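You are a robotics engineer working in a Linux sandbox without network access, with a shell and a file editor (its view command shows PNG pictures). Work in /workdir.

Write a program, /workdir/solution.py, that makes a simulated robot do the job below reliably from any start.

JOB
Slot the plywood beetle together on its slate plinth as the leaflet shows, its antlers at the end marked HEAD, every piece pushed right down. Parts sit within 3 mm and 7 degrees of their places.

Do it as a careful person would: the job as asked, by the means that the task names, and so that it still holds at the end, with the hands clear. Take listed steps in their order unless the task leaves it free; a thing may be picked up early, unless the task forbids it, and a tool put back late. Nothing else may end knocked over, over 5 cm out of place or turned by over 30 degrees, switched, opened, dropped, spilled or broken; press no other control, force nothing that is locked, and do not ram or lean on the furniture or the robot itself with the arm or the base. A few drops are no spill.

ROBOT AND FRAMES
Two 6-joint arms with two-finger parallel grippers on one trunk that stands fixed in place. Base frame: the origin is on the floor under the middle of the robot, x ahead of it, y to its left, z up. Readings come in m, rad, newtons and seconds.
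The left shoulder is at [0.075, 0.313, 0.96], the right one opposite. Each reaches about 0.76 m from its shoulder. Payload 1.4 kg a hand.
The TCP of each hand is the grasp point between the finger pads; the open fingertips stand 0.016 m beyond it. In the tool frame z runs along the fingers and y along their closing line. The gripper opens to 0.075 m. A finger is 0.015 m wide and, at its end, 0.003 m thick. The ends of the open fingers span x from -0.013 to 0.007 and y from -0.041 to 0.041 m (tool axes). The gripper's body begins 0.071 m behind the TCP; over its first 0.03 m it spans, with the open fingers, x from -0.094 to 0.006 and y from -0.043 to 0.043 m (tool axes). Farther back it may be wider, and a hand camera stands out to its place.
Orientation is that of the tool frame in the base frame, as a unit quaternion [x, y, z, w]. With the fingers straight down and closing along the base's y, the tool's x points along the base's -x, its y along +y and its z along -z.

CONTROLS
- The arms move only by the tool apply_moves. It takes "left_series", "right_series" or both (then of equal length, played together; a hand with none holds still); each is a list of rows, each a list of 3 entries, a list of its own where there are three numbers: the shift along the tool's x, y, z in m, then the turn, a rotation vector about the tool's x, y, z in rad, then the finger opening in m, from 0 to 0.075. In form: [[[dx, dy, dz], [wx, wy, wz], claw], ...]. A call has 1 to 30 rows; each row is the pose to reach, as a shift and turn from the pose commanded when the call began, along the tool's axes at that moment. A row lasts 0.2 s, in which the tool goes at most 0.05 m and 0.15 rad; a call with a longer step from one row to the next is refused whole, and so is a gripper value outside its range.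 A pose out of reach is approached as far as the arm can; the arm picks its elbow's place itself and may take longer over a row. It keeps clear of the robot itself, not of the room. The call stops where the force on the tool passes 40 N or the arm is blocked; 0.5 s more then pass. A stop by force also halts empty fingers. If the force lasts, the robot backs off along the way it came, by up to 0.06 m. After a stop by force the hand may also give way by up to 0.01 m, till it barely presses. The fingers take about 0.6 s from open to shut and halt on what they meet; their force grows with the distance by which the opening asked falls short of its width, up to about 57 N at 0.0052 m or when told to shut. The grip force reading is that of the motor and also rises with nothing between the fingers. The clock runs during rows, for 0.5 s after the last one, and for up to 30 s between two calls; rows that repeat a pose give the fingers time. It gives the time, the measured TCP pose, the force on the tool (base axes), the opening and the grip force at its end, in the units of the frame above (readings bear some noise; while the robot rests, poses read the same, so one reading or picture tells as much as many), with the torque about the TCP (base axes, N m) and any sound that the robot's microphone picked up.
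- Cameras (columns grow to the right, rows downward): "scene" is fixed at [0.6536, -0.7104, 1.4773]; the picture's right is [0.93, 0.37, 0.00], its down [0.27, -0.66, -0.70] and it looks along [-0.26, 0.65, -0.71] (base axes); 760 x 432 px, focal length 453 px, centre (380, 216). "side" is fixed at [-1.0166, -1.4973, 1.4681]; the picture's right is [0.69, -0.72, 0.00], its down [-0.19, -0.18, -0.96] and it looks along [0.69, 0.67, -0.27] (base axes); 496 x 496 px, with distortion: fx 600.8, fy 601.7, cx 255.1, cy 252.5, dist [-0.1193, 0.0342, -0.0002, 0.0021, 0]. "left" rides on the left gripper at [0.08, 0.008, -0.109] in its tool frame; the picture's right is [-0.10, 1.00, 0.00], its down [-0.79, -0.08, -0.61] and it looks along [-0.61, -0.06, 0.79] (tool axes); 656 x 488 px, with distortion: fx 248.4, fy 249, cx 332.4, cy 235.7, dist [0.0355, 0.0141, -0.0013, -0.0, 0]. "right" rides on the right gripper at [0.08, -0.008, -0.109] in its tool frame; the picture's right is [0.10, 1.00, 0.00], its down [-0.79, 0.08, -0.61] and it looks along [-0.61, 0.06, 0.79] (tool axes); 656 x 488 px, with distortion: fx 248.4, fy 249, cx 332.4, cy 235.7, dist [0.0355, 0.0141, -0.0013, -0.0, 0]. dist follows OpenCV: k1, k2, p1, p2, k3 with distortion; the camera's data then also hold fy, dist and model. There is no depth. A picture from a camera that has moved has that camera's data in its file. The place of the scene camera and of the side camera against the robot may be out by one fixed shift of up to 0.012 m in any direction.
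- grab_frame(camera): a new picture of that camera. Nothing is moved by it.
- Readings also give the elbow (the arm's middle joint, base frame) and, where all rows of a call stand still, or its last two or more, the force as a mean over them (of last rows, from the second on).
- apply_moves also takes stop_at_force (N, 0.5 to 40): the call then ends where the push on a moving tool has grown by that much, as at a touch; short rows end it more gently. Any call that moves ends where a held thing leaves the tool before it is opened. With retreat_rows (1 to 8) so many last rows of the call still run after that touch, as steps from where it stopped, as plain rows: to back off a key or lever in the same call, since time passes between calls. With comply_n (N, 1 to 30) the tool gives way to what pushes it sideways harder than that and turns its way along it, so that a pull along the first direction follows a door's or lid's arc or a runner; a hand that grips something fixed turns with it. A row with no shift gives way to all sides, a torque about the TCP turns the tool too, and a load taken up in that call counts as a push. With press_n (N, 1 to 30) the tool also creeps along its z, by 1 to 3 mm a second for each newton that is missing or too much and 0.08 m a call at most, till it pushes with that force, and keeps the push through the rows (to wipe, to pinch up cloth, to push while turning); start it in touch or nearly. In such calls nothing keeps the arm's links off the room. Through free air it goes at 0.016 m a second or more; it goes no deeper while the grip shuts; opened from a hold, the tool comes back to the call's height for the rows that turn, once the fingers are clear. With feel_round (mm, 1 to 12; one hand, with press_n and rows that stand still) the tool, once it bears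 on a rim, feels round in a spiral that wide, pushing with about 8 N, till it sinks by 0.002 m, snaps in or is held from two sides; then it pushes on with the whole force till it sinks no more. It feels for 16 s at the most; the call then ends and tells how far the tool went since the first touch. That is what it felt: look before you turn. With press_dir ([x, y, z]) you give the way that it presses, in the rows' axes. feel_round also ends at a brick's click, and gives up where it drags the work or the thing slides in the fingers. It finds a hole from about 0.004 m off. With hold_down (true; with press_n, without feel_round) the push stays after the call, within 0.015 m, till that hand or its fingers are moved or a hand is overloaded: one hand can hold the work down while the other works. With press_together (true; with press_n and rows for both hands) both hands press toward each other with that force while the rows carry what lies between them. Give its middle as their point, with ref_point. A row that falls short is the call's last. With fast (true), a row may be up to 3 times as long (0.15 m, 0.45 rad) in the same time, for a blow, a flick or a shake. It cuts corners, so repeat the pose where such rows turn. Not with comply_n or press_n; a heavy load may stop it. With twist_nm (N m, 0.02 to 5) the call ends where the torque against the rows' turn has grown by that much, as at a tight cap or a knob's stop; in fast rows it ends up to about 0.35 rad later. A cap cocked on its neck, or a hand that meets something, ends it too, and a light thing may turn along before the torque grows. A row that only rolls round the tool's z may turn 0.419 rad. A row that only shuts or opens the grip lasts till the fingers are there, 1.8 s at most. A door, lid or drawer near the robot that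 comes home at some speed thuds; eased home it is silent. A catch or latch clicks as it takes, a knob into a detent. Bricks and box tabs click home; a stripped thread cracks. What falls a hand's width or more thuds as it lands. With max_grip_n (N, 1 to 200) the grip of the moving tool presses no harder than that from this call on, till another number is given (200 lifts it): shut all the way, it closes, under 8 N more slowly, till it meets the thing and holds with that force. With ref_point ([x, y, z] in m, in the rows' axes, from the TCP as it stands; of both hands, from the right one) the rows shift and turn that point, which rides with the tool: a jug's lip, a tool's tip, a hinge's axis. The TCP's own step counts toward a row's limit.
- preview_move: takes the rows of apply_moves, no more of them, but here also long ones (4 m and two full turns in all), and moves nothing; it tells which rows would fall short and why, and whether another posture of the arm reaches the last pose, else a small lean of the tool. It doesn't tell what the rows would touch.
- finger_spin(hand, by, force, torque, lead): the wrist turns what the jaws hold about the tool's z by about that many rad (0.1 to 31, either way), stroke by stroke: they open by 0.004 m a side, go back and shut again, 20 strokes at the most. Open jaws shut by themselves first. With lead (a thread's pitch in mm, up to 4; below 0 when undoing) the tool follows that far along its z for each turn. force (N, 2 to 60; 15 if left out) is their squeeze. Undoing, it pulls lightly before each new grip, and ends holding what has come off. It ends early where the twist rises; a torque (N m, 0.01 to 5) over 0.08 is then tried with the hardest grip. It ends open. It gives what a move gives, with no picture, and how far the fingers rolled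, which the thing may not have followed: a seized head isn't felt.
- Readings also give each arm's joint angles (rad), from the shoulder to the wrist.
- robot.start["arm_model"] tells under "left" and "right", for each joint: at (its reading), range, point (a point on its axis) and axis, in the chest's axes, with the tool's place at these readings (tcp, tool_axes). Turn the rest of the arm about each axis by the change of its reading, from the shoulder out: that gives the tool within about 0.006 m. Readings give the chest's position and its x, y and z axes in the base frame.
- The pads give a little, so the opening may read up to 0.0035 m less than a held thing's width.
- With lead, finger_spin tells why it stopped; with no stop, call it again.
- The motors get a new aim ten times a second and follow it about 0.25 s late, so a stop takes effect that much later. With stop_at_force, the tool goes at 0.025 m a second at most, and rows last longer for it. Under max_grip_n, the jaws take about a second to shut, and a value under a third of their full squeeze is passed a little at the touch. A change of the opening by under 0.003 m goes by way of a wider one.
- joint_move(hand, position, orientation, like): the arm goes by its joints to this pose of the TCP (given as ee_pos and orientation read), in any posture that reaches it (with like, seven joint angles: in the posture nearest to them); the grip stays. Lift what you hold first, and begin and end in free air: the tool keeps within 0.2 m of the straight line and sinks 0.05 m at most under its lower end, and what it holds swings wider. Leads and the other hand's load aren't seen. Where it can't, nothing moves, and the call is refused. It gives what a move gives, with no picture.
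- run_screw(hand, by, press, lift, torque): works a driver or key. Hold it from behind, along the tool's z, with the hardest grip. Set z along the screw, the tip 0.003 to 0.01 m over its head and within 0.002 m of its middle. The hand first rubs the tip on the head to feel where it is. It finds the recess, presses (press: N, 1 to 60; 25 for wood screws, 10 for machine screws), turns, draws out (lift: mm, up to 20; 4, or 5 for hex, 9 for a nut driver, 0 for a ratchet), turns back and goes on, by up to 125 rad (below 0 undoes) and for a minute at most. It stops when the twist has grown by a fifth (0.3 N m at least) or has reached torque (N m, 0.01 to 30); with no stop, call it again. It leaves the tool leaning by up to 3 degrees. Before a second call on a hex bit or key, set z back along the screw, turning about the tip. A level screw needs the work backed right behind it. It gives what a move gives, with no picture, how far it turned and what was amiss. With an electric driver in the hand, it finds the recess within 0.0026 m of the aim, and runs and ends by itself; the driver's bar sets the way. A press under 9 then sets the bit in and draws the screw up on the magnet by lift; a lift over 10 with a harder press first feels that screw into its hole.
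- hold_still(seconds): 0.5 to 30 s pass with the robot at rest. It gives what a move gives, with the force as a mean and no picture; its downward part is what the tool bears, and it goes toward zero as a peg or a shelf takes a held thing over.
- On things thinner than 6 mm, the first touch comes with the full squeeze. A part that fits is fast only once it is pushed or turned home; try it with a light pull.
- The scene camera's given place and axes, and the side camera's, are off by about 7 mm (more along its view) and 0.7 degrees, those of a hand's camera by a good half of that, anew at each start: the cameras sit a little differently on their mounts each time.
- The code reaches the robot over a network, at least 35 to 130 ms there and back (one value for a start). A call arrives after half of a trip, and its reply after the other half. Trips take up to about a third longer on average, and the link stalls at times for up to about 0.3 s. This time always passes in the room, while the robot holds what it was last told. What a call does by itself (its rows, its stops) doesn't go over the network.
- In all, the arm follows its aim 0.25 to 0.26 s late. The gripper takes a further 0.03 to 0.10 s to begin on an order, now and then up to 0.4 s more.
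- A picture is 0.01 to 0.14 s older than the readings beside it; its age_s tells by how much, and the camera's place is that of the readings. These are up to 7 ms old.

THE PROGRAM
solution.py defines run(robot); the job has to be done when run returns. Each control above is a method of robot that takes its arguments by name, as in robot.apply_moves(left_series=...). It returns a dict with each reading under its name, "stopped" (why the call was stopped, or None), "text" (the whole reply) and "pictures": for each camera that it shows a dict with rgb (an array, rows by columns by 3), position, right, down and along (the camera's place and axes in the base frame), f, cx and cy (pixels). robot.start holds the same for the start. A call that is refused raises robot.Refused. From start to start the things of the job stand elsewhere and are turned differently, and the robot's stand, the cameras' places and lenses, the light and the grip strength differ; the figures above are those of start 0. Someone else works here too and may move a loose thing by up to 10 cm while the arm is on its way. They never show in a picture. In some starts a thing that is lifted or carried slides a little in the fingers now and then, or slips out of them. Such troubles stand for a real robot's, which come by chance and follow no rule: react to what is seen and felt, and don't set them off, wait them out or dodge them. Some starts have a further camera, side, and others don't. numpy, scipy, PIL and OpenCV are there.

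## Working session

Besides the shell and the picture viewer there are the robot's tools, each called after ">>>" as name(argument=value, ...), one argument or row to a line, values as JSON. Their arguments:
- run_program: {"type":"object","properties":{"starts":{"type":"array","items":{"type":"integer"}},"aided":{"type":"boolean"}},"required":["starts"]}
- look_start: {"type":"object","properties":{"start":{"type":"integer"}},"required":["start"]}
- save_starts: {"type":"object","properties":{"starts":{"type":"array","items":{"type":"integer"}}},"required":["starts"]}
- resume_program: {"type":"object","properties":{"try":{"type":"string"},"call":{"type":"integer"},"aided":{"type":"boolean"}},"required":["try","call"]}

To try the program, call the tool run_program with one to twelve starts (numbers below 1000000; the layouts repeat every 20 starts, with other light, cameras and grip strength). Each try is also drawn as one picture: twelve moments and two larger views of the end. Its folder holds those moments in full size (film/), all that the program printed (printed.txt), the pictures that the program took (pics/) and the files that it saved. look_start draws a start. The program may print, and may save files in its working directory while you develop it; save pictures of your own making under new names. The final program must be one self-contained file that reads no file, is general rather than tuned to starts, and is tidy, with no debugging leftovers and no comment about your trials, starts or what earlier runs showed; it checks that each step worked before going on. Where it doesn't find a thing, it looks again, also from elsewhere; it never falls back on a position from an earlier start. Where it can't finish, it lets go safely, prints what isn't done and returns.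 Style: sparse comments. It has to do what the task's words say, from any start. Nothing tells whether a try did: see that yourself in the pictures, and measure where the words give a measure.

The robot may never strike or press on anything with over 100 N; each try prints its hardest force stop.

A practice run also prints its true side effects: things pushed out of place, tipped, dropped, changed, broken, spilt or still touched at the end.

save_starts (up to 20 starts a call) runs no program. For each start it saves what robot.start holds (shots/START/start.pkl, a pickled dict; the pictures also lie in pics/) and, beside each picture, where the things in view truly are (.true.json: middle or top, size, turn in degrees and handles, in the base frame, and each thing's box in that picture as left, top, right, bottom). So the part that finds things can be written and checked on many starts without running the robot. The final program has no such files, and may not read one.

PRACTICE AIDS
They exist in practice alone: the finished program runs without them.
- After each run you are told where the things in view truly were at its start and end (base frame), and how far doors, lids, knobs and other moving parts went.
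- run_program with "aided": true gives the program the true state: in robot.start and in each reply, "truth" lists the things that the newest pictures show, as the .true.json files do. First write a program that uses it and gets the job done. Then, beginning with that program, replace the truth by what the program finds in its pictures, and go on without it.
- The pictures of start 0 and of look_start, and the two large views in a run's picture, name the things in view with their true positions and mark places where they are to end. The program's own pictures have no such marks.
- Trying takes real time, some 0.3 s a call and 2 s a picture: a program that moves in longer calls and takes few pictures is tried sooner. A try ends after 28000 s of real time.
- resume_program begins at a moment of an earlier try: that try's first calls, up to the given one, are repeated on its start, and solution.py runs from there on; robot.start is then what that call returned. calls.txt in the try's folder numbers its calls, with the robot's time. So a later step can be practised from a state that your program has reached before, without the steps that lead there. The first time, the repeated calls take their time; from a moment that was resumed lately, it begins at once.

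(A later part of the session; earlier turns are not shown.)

```bash
cd /workdir; cat src/a_base.py src/b_solid.py src/c_view.py src/d_chain.py src/e_kit.py
```

```text
from collections import namedtuple
from copy import copy
from functools import cache
from itertools import permutations

import cv2
import numpy as np
from scipy.linalg import block_diag
from scipy.spatial.transform import Rotation

DEG = np.pi / 180
MM = 1e-3
X, Y, Z = np.eye(3)


def turn(vector):
    return cv2.Rodrigues(np.asarray(vector, float))[0]


def rotvec(R):
    return Rotation.from_matrix(R).as_rotvec()


def frame(R=None, p=(0, 0, 0)):
    T = np.eye(4)
    if R is not None:
        T[:3, :3] = R
    T[:3, 3] = p
    return T


def inv(T):
    return frame(T[:3, :3].T, -T[:3, :3].T @ T[:3, 3])


def carry(T, points):
    return np.asarray(points) @ T[:3, :3].T + T[:3, 3]


def twist(v):
    return frame(turn(v[3:]), v[:3])


def untwist(T):
    return np.r_[T[:3, 3], rotvec(T[:3, :3])]


def shifted(T, d):
    return frame(T[:3, :3], T[:3, 3] + d)


def adjoint(T):
    A = np.zeros((6, 6))
    A[:3, :3] = A[3:, 3:] = T[:3, :3]
    x, y, z = T[:3, 3]
    A[:3, 3:] = np.array([[0, -z, y], [z, 0, -x], [-y, x, 0]]) @ T[:3, :3]
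    return A


def spread(mm, degrees):
    return np.r_[np.broadcast_to(mm, 3) * MM, np.broadcast_to(degrees, 3) * DEG]
class Solid:
    """Flat faces with a colour each, and the edges between them."""

    def __init__(self):
        self.faces, self.normal, self.colour, self.edges = [], [], [], []

    def face(self, corners, normal, colour):
        self.faces.append(np.asarray(corners, float))
        self.normal.append(normal)
        self.colour.append(colour)
        return len(self.faces) - 1

    def prism(self, outline, axis, lo, hi, colour, rim=None):
        outline = np.asarray(outline, float)
        nxt = np.roll(outline, -1, 0)
        sense = np.sign((outline[:, 0] * nxt[:, 1] - outline[:, 1] * nxt[:, 0]).sum())
        a, b = (np.insert(outline, axis, h, 1) * MM for h in (lo, hi))
        first = self.face(a, -np.eye(3)[axis], colour)
        self.face(b, np.eye(3)[axis], colour)
        n = len(outline)
        for i in range(n):
            j = (i + 1) % n
            d = sense * (outline[j] - outline[i])
            normal = np.insert([d[1], -d[0]], axis, 0) / np.hypot(*d)
            side = self.face([a[i], a[j], b[j], b[i]], normal, rim or colour)
            self.edges += [(a[i], a[j], side, first), (b[i], b[j], side, first + 1),
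                           (a[j], b[j], side, first + 2 + j)]
        return self

    def box(self, xs, ys, zs, colour, side=None):
        return self.prism(rectangle(xs, ys), 2, *zs, colour, side)

    def loft(self, rings, colour):
        rings = np.asarray(rings, float) * MM
        middle, n, first = rings.mean((0, 1)), rings.shape[1], len(self.faces)
        quads = [[a[i], a[(i + 1) % n], b[(i + 1) % n], b[i]] for a, b in zip(rings, rings[1:]) for i in range(n)]
        for quad in quads + [rings[0], rings[-1]]:
            normal = np.cross(quad[2] - quad[0], quad[3] - quad[1])
            self.face(quad, normal * np.sign(normal @ (np.mean(quad, 0) - middle)) / np.linalg.norm(normal), colour)
        for k, quad in enumerate(quads):
            self.edges.append((quad[1], quad[2], first + k, first + k - k % n + (k + 1) % n))
            if k < n:
                self.edges.append((quad[0], quad[1], first + k, first + len(quads)))
        return self

    def patch(self, outline, axis, at, sign, colour):
        corners = np.insert(np.asarray(outline, float), axis, at + 0.02 * sign, 1) * MM
        k = self.face(corners, sign * np.eye(3)[axis], colour)
        self.edges += [(a, b, k, k) for a, b in zip(corners, np.roll(corners, -1, 0))]
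        return self

    def done(self):
        self.normal = np.array(self.normal, float)
        self.colour = np.array(self.colour, float)
        self.anchor = np.array([f[0] for f in self.faces])
        self.corners = np.vstack(self.faces)
        self.first = np.cumsum([0] + [len(f) for f in self.faces])
        self.a, self.b, self.f0, self.f1 = (np.array(c) for c in zip(*self.edges))
        return self


def rectangle(xs, ys):
    return [(xs[0], ys[0]), (xs[1], ys[0]), (xs[1], ys[1]), (xs[0], ys[1])]
NEAR = 0.015
GAMMA = 2.2


class View:
    """A picture with its camera; all geometry is done in an ideal pinhole image."""

    def __init__(self, picture):
        self.picture = picture
        self.light = cv2.GaussianBlur((picture["rgb"].astype(np.float32) / 255) ** GAMMA, (0, 0), 0.5)
        self.h, self.w = self.light.shape[:2]
        self.dist = np.array(picture.get("dist", np.zeros(5)), float)
        self.f = picture["f"] * (1 + 2.5 * max(self.dist[0], 0))
        self.c = np.array([picture["cx"], picture["cy"]])
        axes = np.array([picture[k] for k in ("right", "down", "along")]).T
        self.told = frame(Rotation.from_matrix(axes).as_matrix(), picture["position"])
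        self.pose = self.told

    def project(self, points):
        return self.f * points[..., :2] / points[..., 2:] + self.c

    def pixel(self, uv):
        x, y = np.moveaxis((uv - self.c) / self.f, -1, 0)
        k1, k2, p1, p2, k3 = self.dist
        r = x * x + y * y
        s = 1 + r * (k1 + r * (k2 + r * k3))
        u = self.picture["f"] * (x * s + 2 * p1 * x * y + p2 * (r + 2 * x * x))
        v = self.picture.get("fy", self.picture["f"]) * (y * s + p1 * (r + 2 * y * y) + 2 * p2 * x * y)
        return np.stack([u, v], -1) + self.c

    def inside(self, uv, margin=2):
        px = self.pixel(uv)
        near = (np.abs(uv - self.c) < (self.w * 0.7, self.h * 0.7)).all(-1)
        return near & (px > margin).all(-1) & (px < (self.w - 1 - margin, self.h - 1 - margin)).all(-1)

    def sample(self, uv):
        px = self.pixel(uv).astype(np.float32)
        return cv2.remap(self.light, px, None, cv2.INTER_CUBIC, borderMode=cv2.BORDER_REPLICATE).clip(0)

    def render(self, bodies):
        """Face number and inverse depth of every pixel, and the colour of every face."""
        ids = np.zeros((self.h, self.w), np.int32)
        near = np.zeros((self.h, self.w), np.float32)
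        xs = ((np.arange(self.w) - self.c[0]) / self.f).astype(np.float32)
        ys = ((np.arange(self.h) - self.c[1]) / self.f).astype(np.float32)
        colours, starts = [np.full((1, 3), np.nan)], [1]
        to_camera = inv(self.pose)
        for body in bodies:
            s, T = body.solid, to_camera @ body.pose
            normal = s.normal @ T[:3, :3].T
            offset = (normal * carry(T, s.anchor)).sum(1)
            corners = carry(T, s.corners)
            for k in np.flatnonzero(offset < -1e-6):
                poly = clip_near(corners[s.first[k]:s.first[k + 1]])
                if poly is None:
                    continue
                uv = self.project(poly)
                u0, v0 = np.maximum(uv.min(0), 0).astype(int)
                u1, v1 = np.minimum(uv.max(0) + 2, (self.w, self.h)).astype(int)
                if u1 <= u0 or v1 <= v0:
                    continue
                mask = np.zeros((v1 - v0, u1 - u0), np.uint8)
                cv2.fillPoly(mask, [np.round((uv - (u0, v0)) * 16).astype(np.int32)], 1, shift=4)
                n = (normal[k] / offset[k]).astype(np.float32)
                w = n[0] * xs[u0:u1] + (n[1] * ys[v0:v1, None] + n[2])
                w = np.clip(w, 1 / poly[:, 2].max(), 1 / poly[:, 2].min())
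                hit = (mask > 0) & (w > near[v0:v1, u0:u1])
                near[v0:v1, u0:u1][hit] = w[hit]
                ids[v0:v1, u0:u1][hit] = starts[-1] + k
            colours.append(s.colour * (0.78 + 0.22 * s.normal @ body.pose[2, :3])[:, None])
            starts.append(starts[-1] + len(s.faces))
        return ids, near, np.vstack(colours), starts

    def edge_points(self, bodies, wanted, step=4.0):
        """Points on the visible edges of the wanted bodies, with the colour step expected there."""
        ids, near, colours, starts = self.render(bodies)
        tone = np.log(colours + 12)
        rows = []
        for index, body in enumerate(bodies):
            if body not in wanted:
                continue
            s, T = body.solid, inv(self.pose) @ body.pose
            front = ((s.normal @ T[:3, :3].T) * carry(T, s.anchor)).sum(1) < 0
            a, b = carry(T, s.a), carry(T, s.b)
            size = np.linalg.norm(b - a, axis=1) * self.f / np.maximum((a[:, 2] + b[:, 2]) / 2, 0.06)
            count = np.where((front[s.f0] | front[s.f1]) & (size > 2.5), np.clip(size // step, 1, 120), 0).astype(int)
            e = np.repeat(np.arange(len(count)), count)
            t = (np.arange(len(e)) - np.repeat(np.cumsum(count) - count, count) + 0.75) / (count[e] + 0.5)
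            P = a[e] + t[:, None] * (b - a)[e]
            keep = P[:, 2] > 2 * NEAR
            e, t, P = e[keep], t[keep], P[keep]
            uv = self.project(P)
            d = (b - a)[e]
            along = d[:, :2] - P[:, :2] * d[:, 2:] / P[:, 2:]
            length = np.linalg.norm(along, axis=1) + 1e-12
            normal = along[:, ::-1] * (1, -1) / length[:, None]
            keep = self.inside(uv, 4) & (uv > 3).all(1) & (uv < (self.w - 4, self.h - 4)).all(1)
            keep &= length * self.f / P[:, 2] > 2.5
            e, t, P, uv, normal = e[keep], t[keep], P[keep], uv[keep], normal[keep]
            side, own, clear = [], False, True
            for sign in (-1.6, 1.6):
                u, v = np.round(uv + sign * normal).astype(int).T
                k = ids[v, u]
                mine = (k == starts[index] + s.f0[e]) | (k == starts[index] + s.f1[e])
                same = (k >= starts[index]) & (k < starts[index + 1])
                slack = np.where(same, 0.008, 0.003)
                own, clear = own | mine, clear & (mine | (near[v, u] * (P[:, 2] - slack) < 1))
                side.append(k)
            jump = tone[side[1]] - tone[side[0]]
            keep = own & clear & (side[0] != side[1]) & ~(np.linalg.norm(jump, axis=1) < 0.16)
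            local = s.a[e] + t[:, None] * (s.b - s.a)[e]
            rows.append([c[keep] for c in (np.full(len(e), index), local, uv, normal, jump, e, t)])
        return [np.concatenate(c) for c in zip(*rows)]

    def candidates(self, uv, normal, jump, reach, scale=1.0):
        """Up to five picture edges along each normal: their offsets and how well they match."""
        n = int(reach / scale) + 5
        s = np.arange(-n, n + 1) * scale
        line = uv[:, None] + s[:, None] * normal[:, None]
        across = normal[:, None, ::-1] * (1.2, -1.2)
        profile = sum(self.sample(line + k * across) for k in (-1, 0, 1)) / 3
        tone = np.log(255 * profile ** (1 / GAMMA) + 12)
        slope = tone[:, 2:] - tone[:, :-2]
        slope -= 0.4 * slope.mean(2, keepdims=True)
        known = np.isfinite(jump[:, 0])
        want = np.nan_to_num(jump - 0.4 * jump.mean(1, keepdims=True))
        strength = np.linalg.norm(want, axis=1)
        size = np.linalg.norm(slope, axis=2) + 1e-6
        agree = np.einsum("nsc,nc->ns", slope, want) / size / (strength[:, None] + 1e-6)
        agree = np.where(known[:, None], agree.clip(0) ** 2, 0.4)
        score = size * agree * self.inside(line[:, 1:-1])
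        peak = np.zeros_like(score)
        peak[:, 3:-3] = score[:, 3:-3] * (score[:, 3:-3] >= score[:, 2:-4]) * (score[:, 3:-3] > score[:, 4:-2])
        k = np.argsort(-peak, 1)[:, :5]
        row = np.arange(len(k))[:, None]
        value = peak[row, k]
        k = k.clip(3, score.shape[1] - 4)
        rise = profile[:, 2:] - profile[:, :-2]
        g = np.stack([(rise[row, k + j] * rise[row, k]).sum(-1) for j in range(-3, 4)], -1)
        top = 1 + g[..., 1:6].argmax(-1)[..., None]
        lo, mid, hi = (np.take_along_axis(g, top + j, -1)[..., 0] for j in (-1, 0, 1))
        fine = (0.5 * (hi - lo) / np.maximum(2 * mid - lo - hi, 1e-6)).clip(-1, 1)
        offset = (k + top[..., 0] - 3 + fine + 1 - n) * scale
        level = 0.10 + 0.15 * np.where(known, strength, 0.4)[:, None]
        return offset, value ** 2 / (value ** 2 + level ** 2)


def clip_near(poly):
    ahead = poly[:, 2] > NEAR
    if ahead.all() or not ahead.any():
        return poly if ahead.all() else None
    out = []
    for a, b in zip(poly, np.roll(poly, -1, 0)):
        if a[2] > NEAR:
            out.append(a)
        if (a[2] > NEAR) != (b[2] > NEAR):
            out.append(a + (b - a) * (NEAR - a[2]) / (b[2] - a[2]))
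    return np.array(out)
def spin(axis, angle):
    T = np.zeros(np.shape(angle) + (4, 4))
    i, j = (axis + 1) % 3, (axis + 2) % 3
    T[..., axis, axis] = T[..., 3, 3] = 1
    T[..., i, i] = T[..., j, j] = np.cos(angle)
    T[..., j, i] = np.sin(angle)
    T[..., i, j] = -np.sin(angle)
    return T


class Chain:
    """Closed-form kinematics of one arm: azimuth, three pitches, wrist yaw and roll."""

    AXES = (2, 1, 1, 1, 2, 0)

    def __init__(self, start, side):
        model = start["arm_model"][side]
        self.real = [i for i, axis in enumerate(model["axis"]) if np.any(axis)]
        chest = frame(np.array(start["chest axes"]).T, start["chest position"])
        point = carry(chest, model["point"])[self.real]
        axis = (np.array(model["axis"]) @ chest[:3, :3].T)[self.real]
        tool = chest @ frame(Rotation.from_matrix(np.array(model["tool_axes"]).T).as_matrix(), model["tcp"])
        wrist = point[5] + axis[5] * ((point[4] - point[5]) @ axis[5])
        self.upper, self.fore, self.link = np.linalg.norm(np.diff([*point[1:4], wrist], axis=0), axis=1)
        self.root = np.r_[point[0, :2], point[1, 2]]
        self.out = np.linalg.norm(point[1] - self.root)
        self.wrist = carry(inv(tool), wrist)
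        self.tool = frame(np.array([-Z, Y, X]).T) @ frame(p=-self.wrist)
        self.steps = [self.root, self.out * X, self.upper * X, self.fore * X, self.link * X, 0 * X]
        self.sign = np.ones(6)
        home = self.solve(tool)[0]
        own = [T[:3, k] for T, k in zip(self.frames(home), self.AXES)]
        self.sign = np.sign((own * axis).sum(1))
        self.zero = home - self.sign * np.array(model["at"])[self.real]
        self.limits = np.sort(self.zero[:, None] + self.sign[:, None] * np.array(model["range"])[self.real], 1)
        self.limits[2, 0] = max(self.limits[2, 0], 0.03)

    def frames(self, q):
        T, out = np.eye(4), []
        for k, (step, axis) in enumerate(zip(self.steps, self.AXES)):
            T = T @ frame(p=step) @ spin(axis, q[..., k])
            out.append(T)
        return out

    def pose(self, q):
        return self.frames(q)[-1] @ self.tool

    def solve(self, T):
        """Joint angles for tool poses, and how far inside the arm's stretch they lie."""
        wrist = T[..., :3, :3] @ self.wrist + T[..., :3, 3] - self.root
        azimuth = np.arctan2(wrist[..., 1], wrist[..., 0])
        R = (spin(2, -azimuth) @ T)[..., :3, :3]
        pitch = np.arctan2(-R[..., 2, 2], R[..., 0, 2])
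        yaw = np.arcsin(R[..., 1, 2].clip(-1, 1))
        roll = np.arctan2(R[..., 1, 0], R[..., 1, 1])
        r = np.hypot(wrist[..., 0], wrist[..., 1]) - self.out - self.link * np.cos(pitch)
        h = wrist[..., 2] + self.link * np.sin(pitch)
        a, b, d = self.upper, self.fore, np.hypot(r, h)
        elbow = np.arccos(((d * d - a * a - b * b) / (2 * a * b)).clip(-1, 1))
        shoulder = np.arctan2(-h, r) - np.arctan2(b * np.sin(elbow), a + b * np.cos(elbow))
        return np.stack([azimuth, shoulder, elbow, pitch - shoulder - elbow, yaw, roll], -1), a + b - d

    def slack(self, q):
        return np.minimum(q - self.limits[:, 0], self.limits[:, 1] - q).min(-1)

    def jacobian(self, q):
        frames = self.frames(q)
        tip = (frames[-1] @ self.tool)[:3, 3]
        return np.array([np.r_[np.cross(T[:3, k], tip - T[:3, 3]), T[:3, k]] for T, k in zip(frames, self.AXES)]).T

    def load(self, q):
        """Rough gravity torque on each joint."""
        frames = self.frames(q)
        masses = ((1, 0.13, 1.4), (2, 0.12, 1.0), (4, 0, 0.8), (5, 0.08, 0.8))
        return np.array([sum(9.81 * kg * np.cross(Z, carry(frames[i], along * X) - T[:3, 3]) @ T[:3, axis]
                             for i, along, kg in masses if i >= j) for j, (T, axis) in enumerate(zip(frames, self.AXES))])
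# The kit, in mm. A piece's frame: x along it, y through the sheet, z up from its lower edge.
SLOT, CHAMFER, HALF = 3.3, 1.6, 3
BENCH_HEIGHT = 0.74
FIELD = 40
PLINTH_TOP, HOLE_DEPTH, BOARD_TOP = 12, 10.3, 6
LEG_STATIONS = (-70, -14, 70)
BENCH, BURNT, BIRCH, GRIPPER = (165, 170, 160), (95, 62, 40), (225, 195, 140), (55, 50, 48)
SLATE, HOLE, BOARD = (128, 125, 130), (15, 15, 18), (190, 150, 95)


def slot(x, mouth, floor):
    lip = mouth + np.sign(floor - mouth) * CHAMFER
    half = [(SLOT, floor), (SLOT, lip), (SLOT + CHAMFER, mouth)]
    return [(x - u, z) for u, z in half[::-1]] + [(x + u, z) for u, z in half]


def mirrored(half):
    return half + [(-x, z) for x, z in half[::-1] if x]


def dome(a, b, notch=()):
    arc = [(a * np.cos(t), 8 + b * np.sin(t)) for t in np.arange(8) * np.pi / 16]
    if notch:
        arc = [p for p in arc if p[0] > notch[0][0] + 1] + notch + [p for p in arc if p[0] < notch[-1][0] - 1]
    return mirrored(slot(0, 0, 12)[3:] + [(a - 3, 0)] + arc + [(0, 8 + b)])


def spine_outline():
    mouths = (44, 46, 52, 55, 62, 64, 62, 55, 46)
    below = [p for x in LEG_STATIONS for p in slot(x, 0, 10)]
    above = [p for i, mouth in enumerate(mouths) for p in slot(28 * i - 112, mouth, 34)]
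    return [(-108, 0)] + below + [(104, 0), (126, 22), (124, 40)] + above[::-1] + [(-126, 36), (-124, 14)]


class Kind:
    def __init__(self, outline, colour, spots=(), symmetric=True):
        self.outline, self.symmetric = np.array(outline, float), symmetric
        self.height = self.outline[:, 1].max()
        solid = Solid().prism(outline, 1, -HALF, HALF, colour, BURNT)
        ring = np.exp(0.2j * np.pi * np.arange(10))
        for x, z, radius, tint in spots:
            for sign in (-1, 1):
                solid.patch(np.c_[x + radius * ring.real, z + radius * ring.imag], 1, sign * HALF, sign, tint)
        self.solid = solid.done()
        self.length = np.ptp(self.outline[:, 0])
        mask = np.zeros((2 * (70 + 2 * FIELD), 2 * (260 + 2 * FIELD)), np.uint8)
        cv2.fillPoly(mask, [np.round(32 * (self.outline + (130 + FIELD, FIELD))).astype(np.int32)], 1, shift=4)
        self.field = (cv2.distanceTransform(1 - mask, cv2.DIST_L2, 5) - cv2.distanceTransform(mask, cv2.DIST_L2, 5)) / 2
        rim = np.vstack([np.linspace(a, b, int(np.linalg.norm(b - a) / 4) + 1, endpoint=False)
                         for a, b in zip(self.outline, np.roll(self.outline, -1, 0))])
        self.rim = np.vstack([np.insert(rim, 1, y, 1) for y in (-HALF, HALF)]) * MM

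    def outside(self, x, z):
        """Signed distance from the outline, in mm."""
        i = np.clip(2 * (z + FIELD) + 0.5, 0, self.field.shape[0] - 1).astype(int)
        j = np.clip(2 * (x + 130 + FIELD) + 0.5, 0, self.field.shape[1] - 1).astype(int)
        return self.field[i, j]

    def distance(self, points):
        x, y, z = points.T / MM
        a, b = self.outside(x, z), np.abs(y) - HALF
        return (np.hypot(a.clip(0), b.clip(0)) + np.maximum(a, b).clip(None, 0)) * MM


KINDS = {
    "leg arch": Kind(mirrored([(24, 30), (46, 40), (55, 12), (55, 1.6), (56.6, 0), (65.4, 0), (67, 1.6), (67, 12),
                               (54, 57), (22, 50)] + slot(0, 50, 40)[:2:-1]), (62, 44, 32)),
    "spine": Kind(spine_outline(), BIRCH, symmetric=False),
    "large rib": Kind(dome(52, 48, slot(27, 45.8, 32)[:2:-1] + slot(27, 51.3, 32)[2::-1]), (200, 60, 35)),
    "middle rib": Kind(dome(40, 39), (225, 135, 35)),
    "neck shield": Kind(dome(36, 37), (58, 48, 40)),
    "tail rib": Kind(dome(26, 30), (60, 105, 185)),
    "antlers": Kind(mirrored(slot(0, 0, 12)[3:] + [(16, 0), (20, 16), (33, 28), (37, 46), (29, 62), (17, 69), (26, 52),
                                                   (18, 49), (25, 42), (21, 34), (12, 36)]), BIRCH),
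    "head piece": Kind(dome(24, 30), (85, 140, 60), [(x, 24, 5.5, (225, 220, 205)) for x in (-11, 11)]),
    "wing case": Kind(mirrored(slot(0, 0, 12)[3:] + slot(28, 0, 12) + [(48, 0), (47, 22), (36, 38), (16, 46)]),
                      (200, 55, 30), [(x, z, 4.7, (45, 25, 20)) for x, z in mirrored([(29, 23), (9.6, 34), (0, 21)])]),
    "name plate": Kind(mirrored([(33.4, 0), (35, 1.6), (35, 34), (31, 38)]), BIRCH),
}

# Each rack: the size of its board, and per groove the piece, its middle and the length of the rails.
RACKS = [
    ((270, 262), [("leg arch", x, 54, 145) for x in (-110, -40, 30)] + [("spine", 105, -1, 200)]
     + [("name plate", -110, -81, 75)] + [("wing case", x, -81, 90) for x in (-40, 30)]),
    ((270, 235), [("middle rib", x, -52.5, 80) for x in (-110, -55)] + [("large rib", x, -52.5, 80) for x in (0, 55, 110)]
     + [(name, x, 67.5, 56) for name, x in (("head piece", -85), ("tail rib", -20), ("neck shield", 45), ("antlers", 110))]),
]


def seat(x, y, z, across):
    return frame(turn(Z * np.pi / 2 * across), np.array([x, y, PLINTH_TOP - HOLE_DEPTH + z]) * MM)


# The leaflet's steps: every piece with its seat on the plinth, whose HEAD end is at -x.
STEPS = [
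    [("leg arch", seat(x, 0, 0, True)) for x in LEG_STATIONS],
    [("spine", seat(0, 0, 30, False))],
    [("large rib", seat(x, 0, 52, True)) for x in (0, 28, 56)],
    [("middle rib", seat(x, 0, 52, True)) for x in (-28, 84)],
    [("neck shield", seat(-56, 0, 52, True)), ("tail rib", seat(112, 0, 52, True))],
    [("antlers", seat(-112, 0, 52, True)), ("head piece", seat(-84, 0, 52, True))],
    [("wing case", seat(28, y, 72, False)) for y in (-27, 27)],
    [("name plate", seat(28, -71, 0, False))],
]
PLINTH_SIZE = (260, 170)
HOLES = [(x, y, 7, 13.2) for x in LEG_STATIONS for y in (-61, 61)] + [(28, -71, 71, 7)]


def centred(x, y, length, width):
    return (x - length / 2, x + length / 2), (y - width / 2, y + width / 2)


def plinth_solid():
    solid = Solid().box(*centred(0, 0, *PLINTH_SIZE), (0, PLINTH_TOP), SLATE, (95, 92, 97))
    for hole in HOLES:
        solid.patch(rectangle(*centred(*hole)), 2, PLINTH_TOP, 1, HOLE)
    return solid.done()


def rack_solid(size, grooves):
    solid = Solid().box(*centred(0, 0, *size), (0, BOARD_TOP), BOARD, (150, 115, 70))
    for _, x, y, length in grooves:
        for side in (-6.7, 6.7):
            solid.box(*centred(x + side, y, 6, length), (BOARD_TOP, BOARD_TOP + 10.3), (205, 170, 115), (165, 130, 80))
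    return solid.done()


# Sections of a finger along the tool's z: its thickness and its extent in x.
FINGER = np.array([(16, 3.1, 5.9, -4.4), (4, 4, 7.4, -15.7), (-16, 5.4, 10, -28.7), (-58, 16.6, 15.4, -54.9),
                   (-70, 16, 17, -69)])


def finger_solid(side, pad=0.0):
    rings = [[(a + pad, 0, z), (a + pad, side * (t + pad), z), (b - pad, side * (t + pad), z), (b - pad, 0, z)]
             for z, t, a, b in FINGER + np.outer(np.arange(len(FINGER)) == 0, (pad, 0, 0, 0))]
    return Solid().loft(rings, GRIPPER).done()
```

```bash
cd /workdir; cat src/f_belief.py src/g_hand.py
```

```text
class Node:
    """A frame that rides on another one; the belief holds how far it is off its nominal place."""

    def __init__(self, belief, parent, local, sd, solid=None, name=""):
        self.belief, self.solid, self.name = belief, solid, name
        self.at = belief.grow(np.ones(6))
        belief.nodes.append(self)
        self.put(parent, local, sd)

    def put(self, parent, local, sd, pose=None):
        self.parent, self.local = parent, local
        off = 0 if pose is None else untwist(inv(parent.pose @ local) @ pose)
        self.belief.reset(self.at, sd, off)

    def loosen(self, sd):
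        self.belief.P[self.at, self.at] += np.diag(sd ** 2)

    @property
    def off(self):
        return self.belief.x[self.at]

    @property
    def sd(self):
        return np.sqrt(np.diag(self.belief.P)[self.at])

    def support(self):
        return self.parent.pose @ self.local, self.parent.motion.copy()

    def refresh(self):
        nominal, self.motion = self.support()
        self.pose = nominal @ twist(self.off)
        self.motion[:, self.at] += adjoint(frame(nominal[:3, :3], self.pose[:3, 3]))


class Room:
    parent, pose = None, np.eye(4)

    def __init__(self, size):
        self.motion = np.zeros((6, size))


class Belief:
    """One Gaussian over the errors of the arms and of all poses, updated by matching edges."""

    SIZE = 200

    def __init__(self):
        self.x, self.P = np.zeros(self.SIZE), np.zeros((self.SIZE, self.SIZE))
        self.room, self.nodes, self.used = Room(self.SIZE), [], 0
        self.rng = np.random.default_rng(0)

    def grow(self, sd, mean=0):
        at = slice(self.used, self.used + len(sd))
        self.used = at.stop
        self.x[at], self.P[at, at] = mean, np.diag(np.square(sd))
        return at

    def reset(self, at, sd, mean=0):
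        self.P[at], self.P[:, at] = 0, 0
        self.x[at], self.P[at, at] = mean, np.diag(sd ** 2)
        self.refresh()

    def fade(self, at, keep, sd):
        self.x[at] *= keep
        self.P[at] *= keep
        self.P[:, at] *= keep
        self.P[at, at] += np.diag((1 - keep ** 2) * sd ** 2)

    def refresh(self, x=None):
        if x is not None:
            self.x = x.copy()
        done, todo = {self.room}, self.nodes
        while todo:
            for node in todo:
                if node.parent in done:
                    node.refresh()
                    done.add(node)
            todo = [node for node in todo if node not in done]

    def supposing(self, camera, body, pose):
        """The likeliest state in which the camera sees the body as if it stood at this pose."""
        A = adjoint(inv(body.pose)) @ (body.motion - camera.motion)
        S = A @ self.P @ A.T + np.diag(spread((1, 1, 30), (8, 8, 0.5)) ** 2)
        return self.x + self.P @ A.T @ np.linalg.solve(S, untwist(inv(body.pose) @ pose))

    def draw(self, scale=1.0):
        values, vectors = np.linalg.eigh(self.P)
        return self.x + scale * vectors @ (np.sqrt(values.clip(0)) * self.rng.normal(size=self.SIZE))

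    def match(self, view, camera, bodies, wanted, start=None, blur=10.0):
        """Fit the state to one picture, without taking the result over."""
        prior, result = self.x, Match(self.x, self.P)
        x = prior if start is None else start
        for _ in range(5):
            self.refresh(x)
            view.pose = camera.pose
            index, local, uv, normal, jump = view.edge_points(bodies, wanted)[:5]
            if len(index) < 12:
                break
            seen, first, group = np.unique(index, return_index=True, return_inverse=True)
            seen = [bodies[i] for i in seen]
            world = np.vstack([carry(b.pose, p) for b, p in zip(seen, np.split(local, first[1:]))])
            P = carry(inv(view.pose), world)
            g = view.f / P[:, 2:] * np.c_[normal, -(normal * P[:, :2]).sum(1) / P[:, 2]] @ view.pose[:3, :3].T
            rows = np.c_[g, np.cross(world, g)]
            outer = rows[:, :, None] * rows[:, None, :]
            A = np.vstack([b.motion - camera.motion for b in seen])
            PA = self.P @ A.T
            S = A @ PA + block_diag(*[adjoint(b.pose) * EDGE_BIAS ** 2 @ adjoint(b.pose).T for b in seen])
            own = np.array([S[k:k + 6, k:k + 6] for k in range(0, len(S), 6)])
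            width = np.clip(1.3 * np.sqrt((outer * own[group]).sum((1, 2)) + 0.5), 0.7, blur)
            blur = width.max()
            offset, quality = view.candidates(uv, normal, jump, 2 * blur + 2, 2.0 if blur > 5 else 1.0)
            y0, y = A @ (prior - x), np.zeros(len(S))
            for shrink in (1, 1, 0.8, 0.8, 0.65, 0.5, 0.5, 0.4, 0.4, 0.4):
                s = np.maximum(width * shrink, 0.65)
                miss = offset - (rows * y.reshape(-1, 6)[group]).sum(1)[:, None]
                w = quality * np.exp(-0.5 * (miss / s[:, None]) ** 2)
                w /= w.sum(1, keepdims=True) + 0.3
                trust = 1 / (0.25 + 1.0 * s * s)
                H = block_diag(*np.add.reduceat(outer * (trust * w.sum(1))[:, None, None], first))
                b = np.add.reduceat(rows * (trust * (w * offset).sum(1))[:, None], first).ravel()
                gain = np.eye(len(S)) + H @ S
                pull = np.linalg.solve(gain, b - H @ y0)
                y = y0 + S @ pull
            x = prior + PA @ pull
            if blur < 1.8:
                hits = np.add.reduceat(w.sum(1), first)
                result = Match(x, self.P - PA @ np.linalg.solve(gain, H) @ PA.T, pull @ S @ pull,
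                               dict(zip(seen, zip(hits, np.bincount(group)))))
                break
            blur = max(0.45 * blur, 1.5)
        self.refresh(prior)
        return result

    def accept(self, match):
        self.P = (match.P + match.P.T) / 2
        self.refresh(match.x)


class Match:
    def __init__(self, x, P, strain=0.0, edges=None):
        self.x, self.P, self.edges = x, P, edges or {}
        self.score = sum(hits - 0.28 * count for hits, count in self.edges.values()) - strain / 2

    def count(self, *bodies):
        return sum(self.edges.get(body, (0, 0))[1] for body in bodies)

    def share(self, *bodies):
        return sum(self.edges.get(body, (0, 0))[0] for body in bodies) / max(self.count(*bodies), 1)


EDGE_BIAS = spread(0.12, 0.08)
DOWN = np.diag([-1.0, 1.0, -1.0])
WIDE = 0.075
DRIFT = spread(0.5, 0.15)
FRICTION = np.array([4.5, 12.5, 9.5, 7.2, 7.5, 7.0]) * 1e-3
STIFFNESS = np.array([80, 80, 80, 10, 10, 10])
DRIFT_LIMIT = spread(5, 0.8)
RUN_IN = np.array([10, 15, 15, 15, 15, 15]) * 1e-3
STEP, TWIST = 0.04, 0.12
PALM = Solid().box((-96, 22), (-70, 70), (-170, -62), GRIPPER).done()
# Balls round the gripper and its camera, in the tool frame: middle and radius.
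BALLS = np.array([(-5, 0, 0, 25), (-20, 0, -40, 45), (-40, 0, -95, 65), (-40, 0, -160, 55), (30, 0, -120, 40),
                  (80, 0, -118, 35)]) * MM


def between(a, b, step, least=1):
    d = untwist(inv(a) @ b)
    n = max(int(max(np.linalg.norm(d[:3]), 0.2 * np.linalg.norm(d[3:])) / step + 0.9), least)
    return [a @ twist(d * k / n) for k in range(1, n + 1)]


class Fixed:
    """A solid that is carried along by a frame."""

    def __init__(self, parent, solid):
        self.parent, self.solid, self.local = parent, solid, np.eye(4)

    @property
    def pose(self):
        return self.parent.pose @ self.local

    @property
    def motion(self):
        return self.parent.motion


class Tool(Node):
    """The true tool frame: the reading, corrected for base tilt, joint offsets, sag and backlash."""

    def __init__(self, belief, chain, q):
        self.chain, self.q, self.lean = chain, q, np.zeros(6)
        self.errors = belief.grow(np.r_[15, 15, 15, 35, 25, 50, 1, 1.5, 6, 6, [0.7] * 6] * 1e-3,
                                  np.r_[[0] * 6, 1, 0, 10, 4, -3, [-0.8] * 5] * 1e-3)
        base = Node(belief, belief.room, frame(p=chain.root), spread(4, 1))
        super().__init__(belief, base, inv(base.local), DRIFT)

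    def terms(self, q, lean):
        return np.hstack([np.eye(6), np.diag(self.chain.load(q))[:, 1:5], np.diag(lean)])

    def support(self):
        T, motion = super().support()
        B = self.terms(self.q, self.lean)
        frames = [T @ F for F in self.chain.frames(self.q + B @ self.belief.x[self.errors])]
        axes = np.array([F[:3, k] for F, k in zip(frames, self.chain.AXES)])
        motion[:, self.errors] += np.hstack([np.cross([F[:3, 3] for F in frames], axes), axes]).T @ B
        return frames[-1] @ self.chain.tool, motion

    def joints_for(self, poses, lean=np.zeros(6)):
        """The readings at which the tool truly has these poses, and the stretch left."""
        q, spare = self.chain.solve(inv(self.parent.pose @ self.local) @ poses @ inv(twist(self.off)))
        shift = self.terms(np.reshape(q, (-1, 6))[-1], lean) @ self.belief.x[self.errors]
        return q - shift, spare

    def pose_for(self, q):
        shift = self.terms(np.reshape(q, (-1, 6))[-1], np.zeros(6)) @ self.belief.x[self.errors]
        return self.parent.pose @ self.local @ self.chain.pose(q + shift) @ twist(self.off)


class Hand:
    def __init__(self, robot, belief, side):
        self.robot, self.belief, self.side = robot, belief, side
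        self.outward = 1 if side == "left" else -1
        self.chain = Chain(robot.start, side)
        read = self.read_pose(robot.start)
        self.tool = Tool(belief, self.chain, self.chain.solve(read)[0])
        self.camera = Node(belief, self.tool, inv(read) @ View(robot.start["pictures"][side]).told,
                           spread((2.5, 2.5, 5), 0.5))
        self.fingers = [Fixed(self.tool, finger_solid(s)) for s in (-1, 1)]
        self.masks = [Fixed(self.tool, finger_solid(s, 1.5)) for s in (-1, 1)]
        self.palm = Fixed(self.tool, PALM)
        self.command = self.aim = self.tool.q
        self.drift, self.synced = np.zeros(6), False
        self.opening, self.piece = min(robot.start[side + "_width"], WIDE), None
        self.take(robot.start)

    @property
    def q(self):
        return self.tool.q

    @property
    def pose(self):
        return self.tool.pose

    def read_pose(self, reply):
        return frame(Rotation.from_quat(reply[self.side + "_orientation"]).as_matrix(), reply[self.side + "_ee_pos"])

    def take(self, reply):
        before = self.chain.pose(self.q)
        read = self.read_pose(reply)
        moved = np.linalg.norm(untwist(inv(before) @ read) * np.repeat([1, 0.2], 3))
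        self.tool.q = self.chain.solve(read)[0]
        self.tool.lean = np.tanh((self.command - self.q) / (0.5 * FRICTION))
        self.belief.fade(self.tool.at, 0.9 * np.exp(-moved / 0.15), DRIFT)
        self.belief.refresh()
        self.width, self.force = reply[self.side + "_width"], np.array(reply[self.side + "_ft_force"])
        self.angles = list(reply[self.side + "_joint angles"])
        gap = max(self.width, 2 * HALF * MM if self.piece and self.opening < self.width else 0)
        for pair in (self.fingers, self.masks):
            for finger, s in zip(pair, (-1, 1)):
                finger.local = frame(p=s * gap / 2 * Y)

    def sync(self):
        """Rows count from the commanded pose, which no reading tells; a move to a named pose makes it known."""
        pose = self.chain.pose(self.q)
        try:
            reply = self.robot.joint_move(hand=self.side, position=pose[:3, 3].tolist(), like=self.angles,
                                          orientation=Rotation.from_matrix(pose[:3, :3]).as_quat().tolist())
        except self.robot.Refused:
            return
        self.command, self.synced = self.q, not reply["stopped"]
        self.take(reply)

    def send(self, commands, opening=None, **options):
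        """Play joint-space commands as rows; False if a call ended early."""
        if opening is not None:
            self.opening = float(np.clip(opening, 0, WIDE))
        commands = list(commands)
        while commands:
            origin, rows = self.chain.pose(self.command), []
            while commands and len(rows) < 30:
                pose, last = self.chain.pose(commands[0]), self.chain.pose(self.command)
                step = untwist(inv(last) @ pose)
                excess = max(np.linalg.norm(step[:3]) / 0.047, np.linalg.norm(step[3:]) / 0.14)
                self.command = commands.pop(0) if excess < 1 else (self.command + commands[0]) / 2 \
                    if excess < 1.8 else self.command + (commands[0] - self.command) * 0.8 / excess
                row = untwist(inv(origin) @ self.chain.pose(self.command))
                rows.append([row[:3].tolist(), row[3:].tolist(), self.opening])
            reply = self.robot.apply_moves(**{self.side + "_series": rows}, **options)
            self.take(reply)
            if reply["stopped"] or "as far as the arm can" in reply["text"]:
                self.command, self.aim, self.synced = self.q, self.q, False
                return False
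        return True

    def follow(self, path, rest=0, onward=False, **options):
        """Run through joint readings, leading each joint by its friction."""
        last, commands = self.aim if onward else self.q, []
        lead = self.command - last
        for q in path:
            moving = np.abs(q - last) > 0.15 * FRICTION
            lead = np.where(moving, FRICTION * np.sign(q - last), lead.clip(-FRICTION, FRICTION))
            last = np.where(moving, q, last)
            commands.append(q + lead)
        self.aim = path[-1]
        return self.send(commands + commands[-1:] * rest, **options)

    def line(self, pose, step=STEP, **options):
        lean = np.tanh((self.tool.joints_for(pose)[0] - self.q) / FRICTION)
        return self.follow(self.tool.joints_for(np.array(between(self.pose, pose, step)), lean)[0], **options)

    def aiming(self, poses, lean):
        """Joint readings for these poses, less the error with which the arm has lately arrived."""
        shift, spin_ = -self.drift.reshape(2, 3) @ turn(Z * self.q[0]).T
        return self.tool.joints_for(np.array([frame(turn(spin_) @ T[:3, :3], T[:3, 3] + shift) for T in poses]), lean)[0]

    def approach(self, start, goal, end=None, **options):
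        """Go from start to goal, and on to end, with every joint running steadily one way so that its lag repeats."""
        a, b = self.aiming([start, goal], 0 * self.q)
        sense = np.where(b - a < -0.001, -1, 1)
        extra = sense * (RUN_IN - np.abs(b - a)).clip(0)
        run, on = between(start, goal, 0.005, 4), between(goal, end, 0.003) if end is not None else []
        path = self.aiming([start, *run, *on], sense)
        path[:len(run) + 1] -= np.outer(np.linspace(len(run) / 4, 0, len(run) + 1).clip(0, 1), extra)
        back = self.tool.joints_for(np.array(between(self.pose, start, 0.01)))[0][:-1]
        return self.follow([*back, path[0], *path], rest=1, **options)

    def go_on(self, pose):
        """Continue an approach from where it was aimed."""
        end = self.aiming([pose], self.tool.lean)[0]
        rows = len(between(self.chain.pose(self.aim), self.chain.pose(end), 0.004))
        return self.follow(np.linspace(self.aim, end, rows + 1)[1:], rest=1, onward=True)

    def learn(self, shift, spin_=(0, 0, 0)):
        """Take over part of the error with which the last approach ended."""
        gain = 0.8 if np.linalg.norm(shift) > 0.0012 else 0.4
        miss = np.array([gain * shift, 0.5 * np.array(spin_)]) @ turn(Z * self.q[0])
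        self.drift = (self.drift + miss.ravel()).clip(-DRIFT_LIMIT, DRIFT_LIMIT)

    def push(self, force, point, sink=0.0):
        """Bear on a point with a force, by winding up the soft joints; the tool may first sink that far."""
        wrench = np.r_[force, np.cross(point - self.pose[:3, 3], force)]
        wind = self.chain.jacobian(self.q).T @ wrench / STIFFNESS
        base = self.q + np.diff(self.tool.joints_for(np.array([self.pose, shifted(self.pose, -sink * Z)]))[0], axis=0)[0]
        command = base + wind + FRICTION * np.tanh(wind / FRICTION)
        return self.send([*np.linspace(self.command, command, 5)[1:], command])

    def ease(self):
        self.aim = self.q
        return self.send(np.linspace(self.command, self.q, 3)[[1, 2, 2]])

    def balls(self, q):
        """Middles and radii of balls that cover the arm."""
        frames = self.chain.frames(q)
        joints = [T[..., None, :3, 3] for T in frames[1:5]]
        steps = np.linspace(0, 1, 5)[1:, None]
        tool = frames[-1] @ self.chain.tool
        gripper = BALLS[:, :3] @ np.swapaxes(tool[..., :3, :3], -1, -2) + tool[..., None, :3, 3]
        links = [a + steps * (b - a) for a, b in zip(joints[:2], joints[1:])] + [joints[3]]
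        return np.concatenate(links + [gripper], -2), np.r_[[0.055] * 9, BALLS[:, 3]]

    def gap(self, q, other, other_q=None):
        """How far the arm at these joint angles stays from the other one."""
        (a, ra), (b, rb) = self.balls(q), other.balls(other.q if other_q is None else other_q)
        return (np.linalg.norm(a[..., :, None, :] - b[..., None, :, :], axis=-1) - ra[:, None] - rb).min((-1, -2))

    def arc(self, a, b):
        poses = self.chain.pose(np.linspace(a, b, 9))
        steps = np.array([untwist(inv(u) @ v) for u, v in zip(poses, poses[1:])])
        n = 8 * max(np.linalg.norm(steps[:, :3], axis=1).max() / STEP, np.linalg.norm(steps[:, 3:], axis=1).max() / TWIST)
        return np.linspace(a, b, int(n) + 2)[1:]

    def swing(self, *stops, **options):
        if not self.synced:
            self.sync()
        stops = [self.q, *stops]
        return self.follow(np.vstack([self.arc(a, b) for a, b in zip(stops, stops[1:])]), **options)

    def grip(self, opening, rows=3, **options):
        return self.send([self.command] * rows, opening, **options)
```

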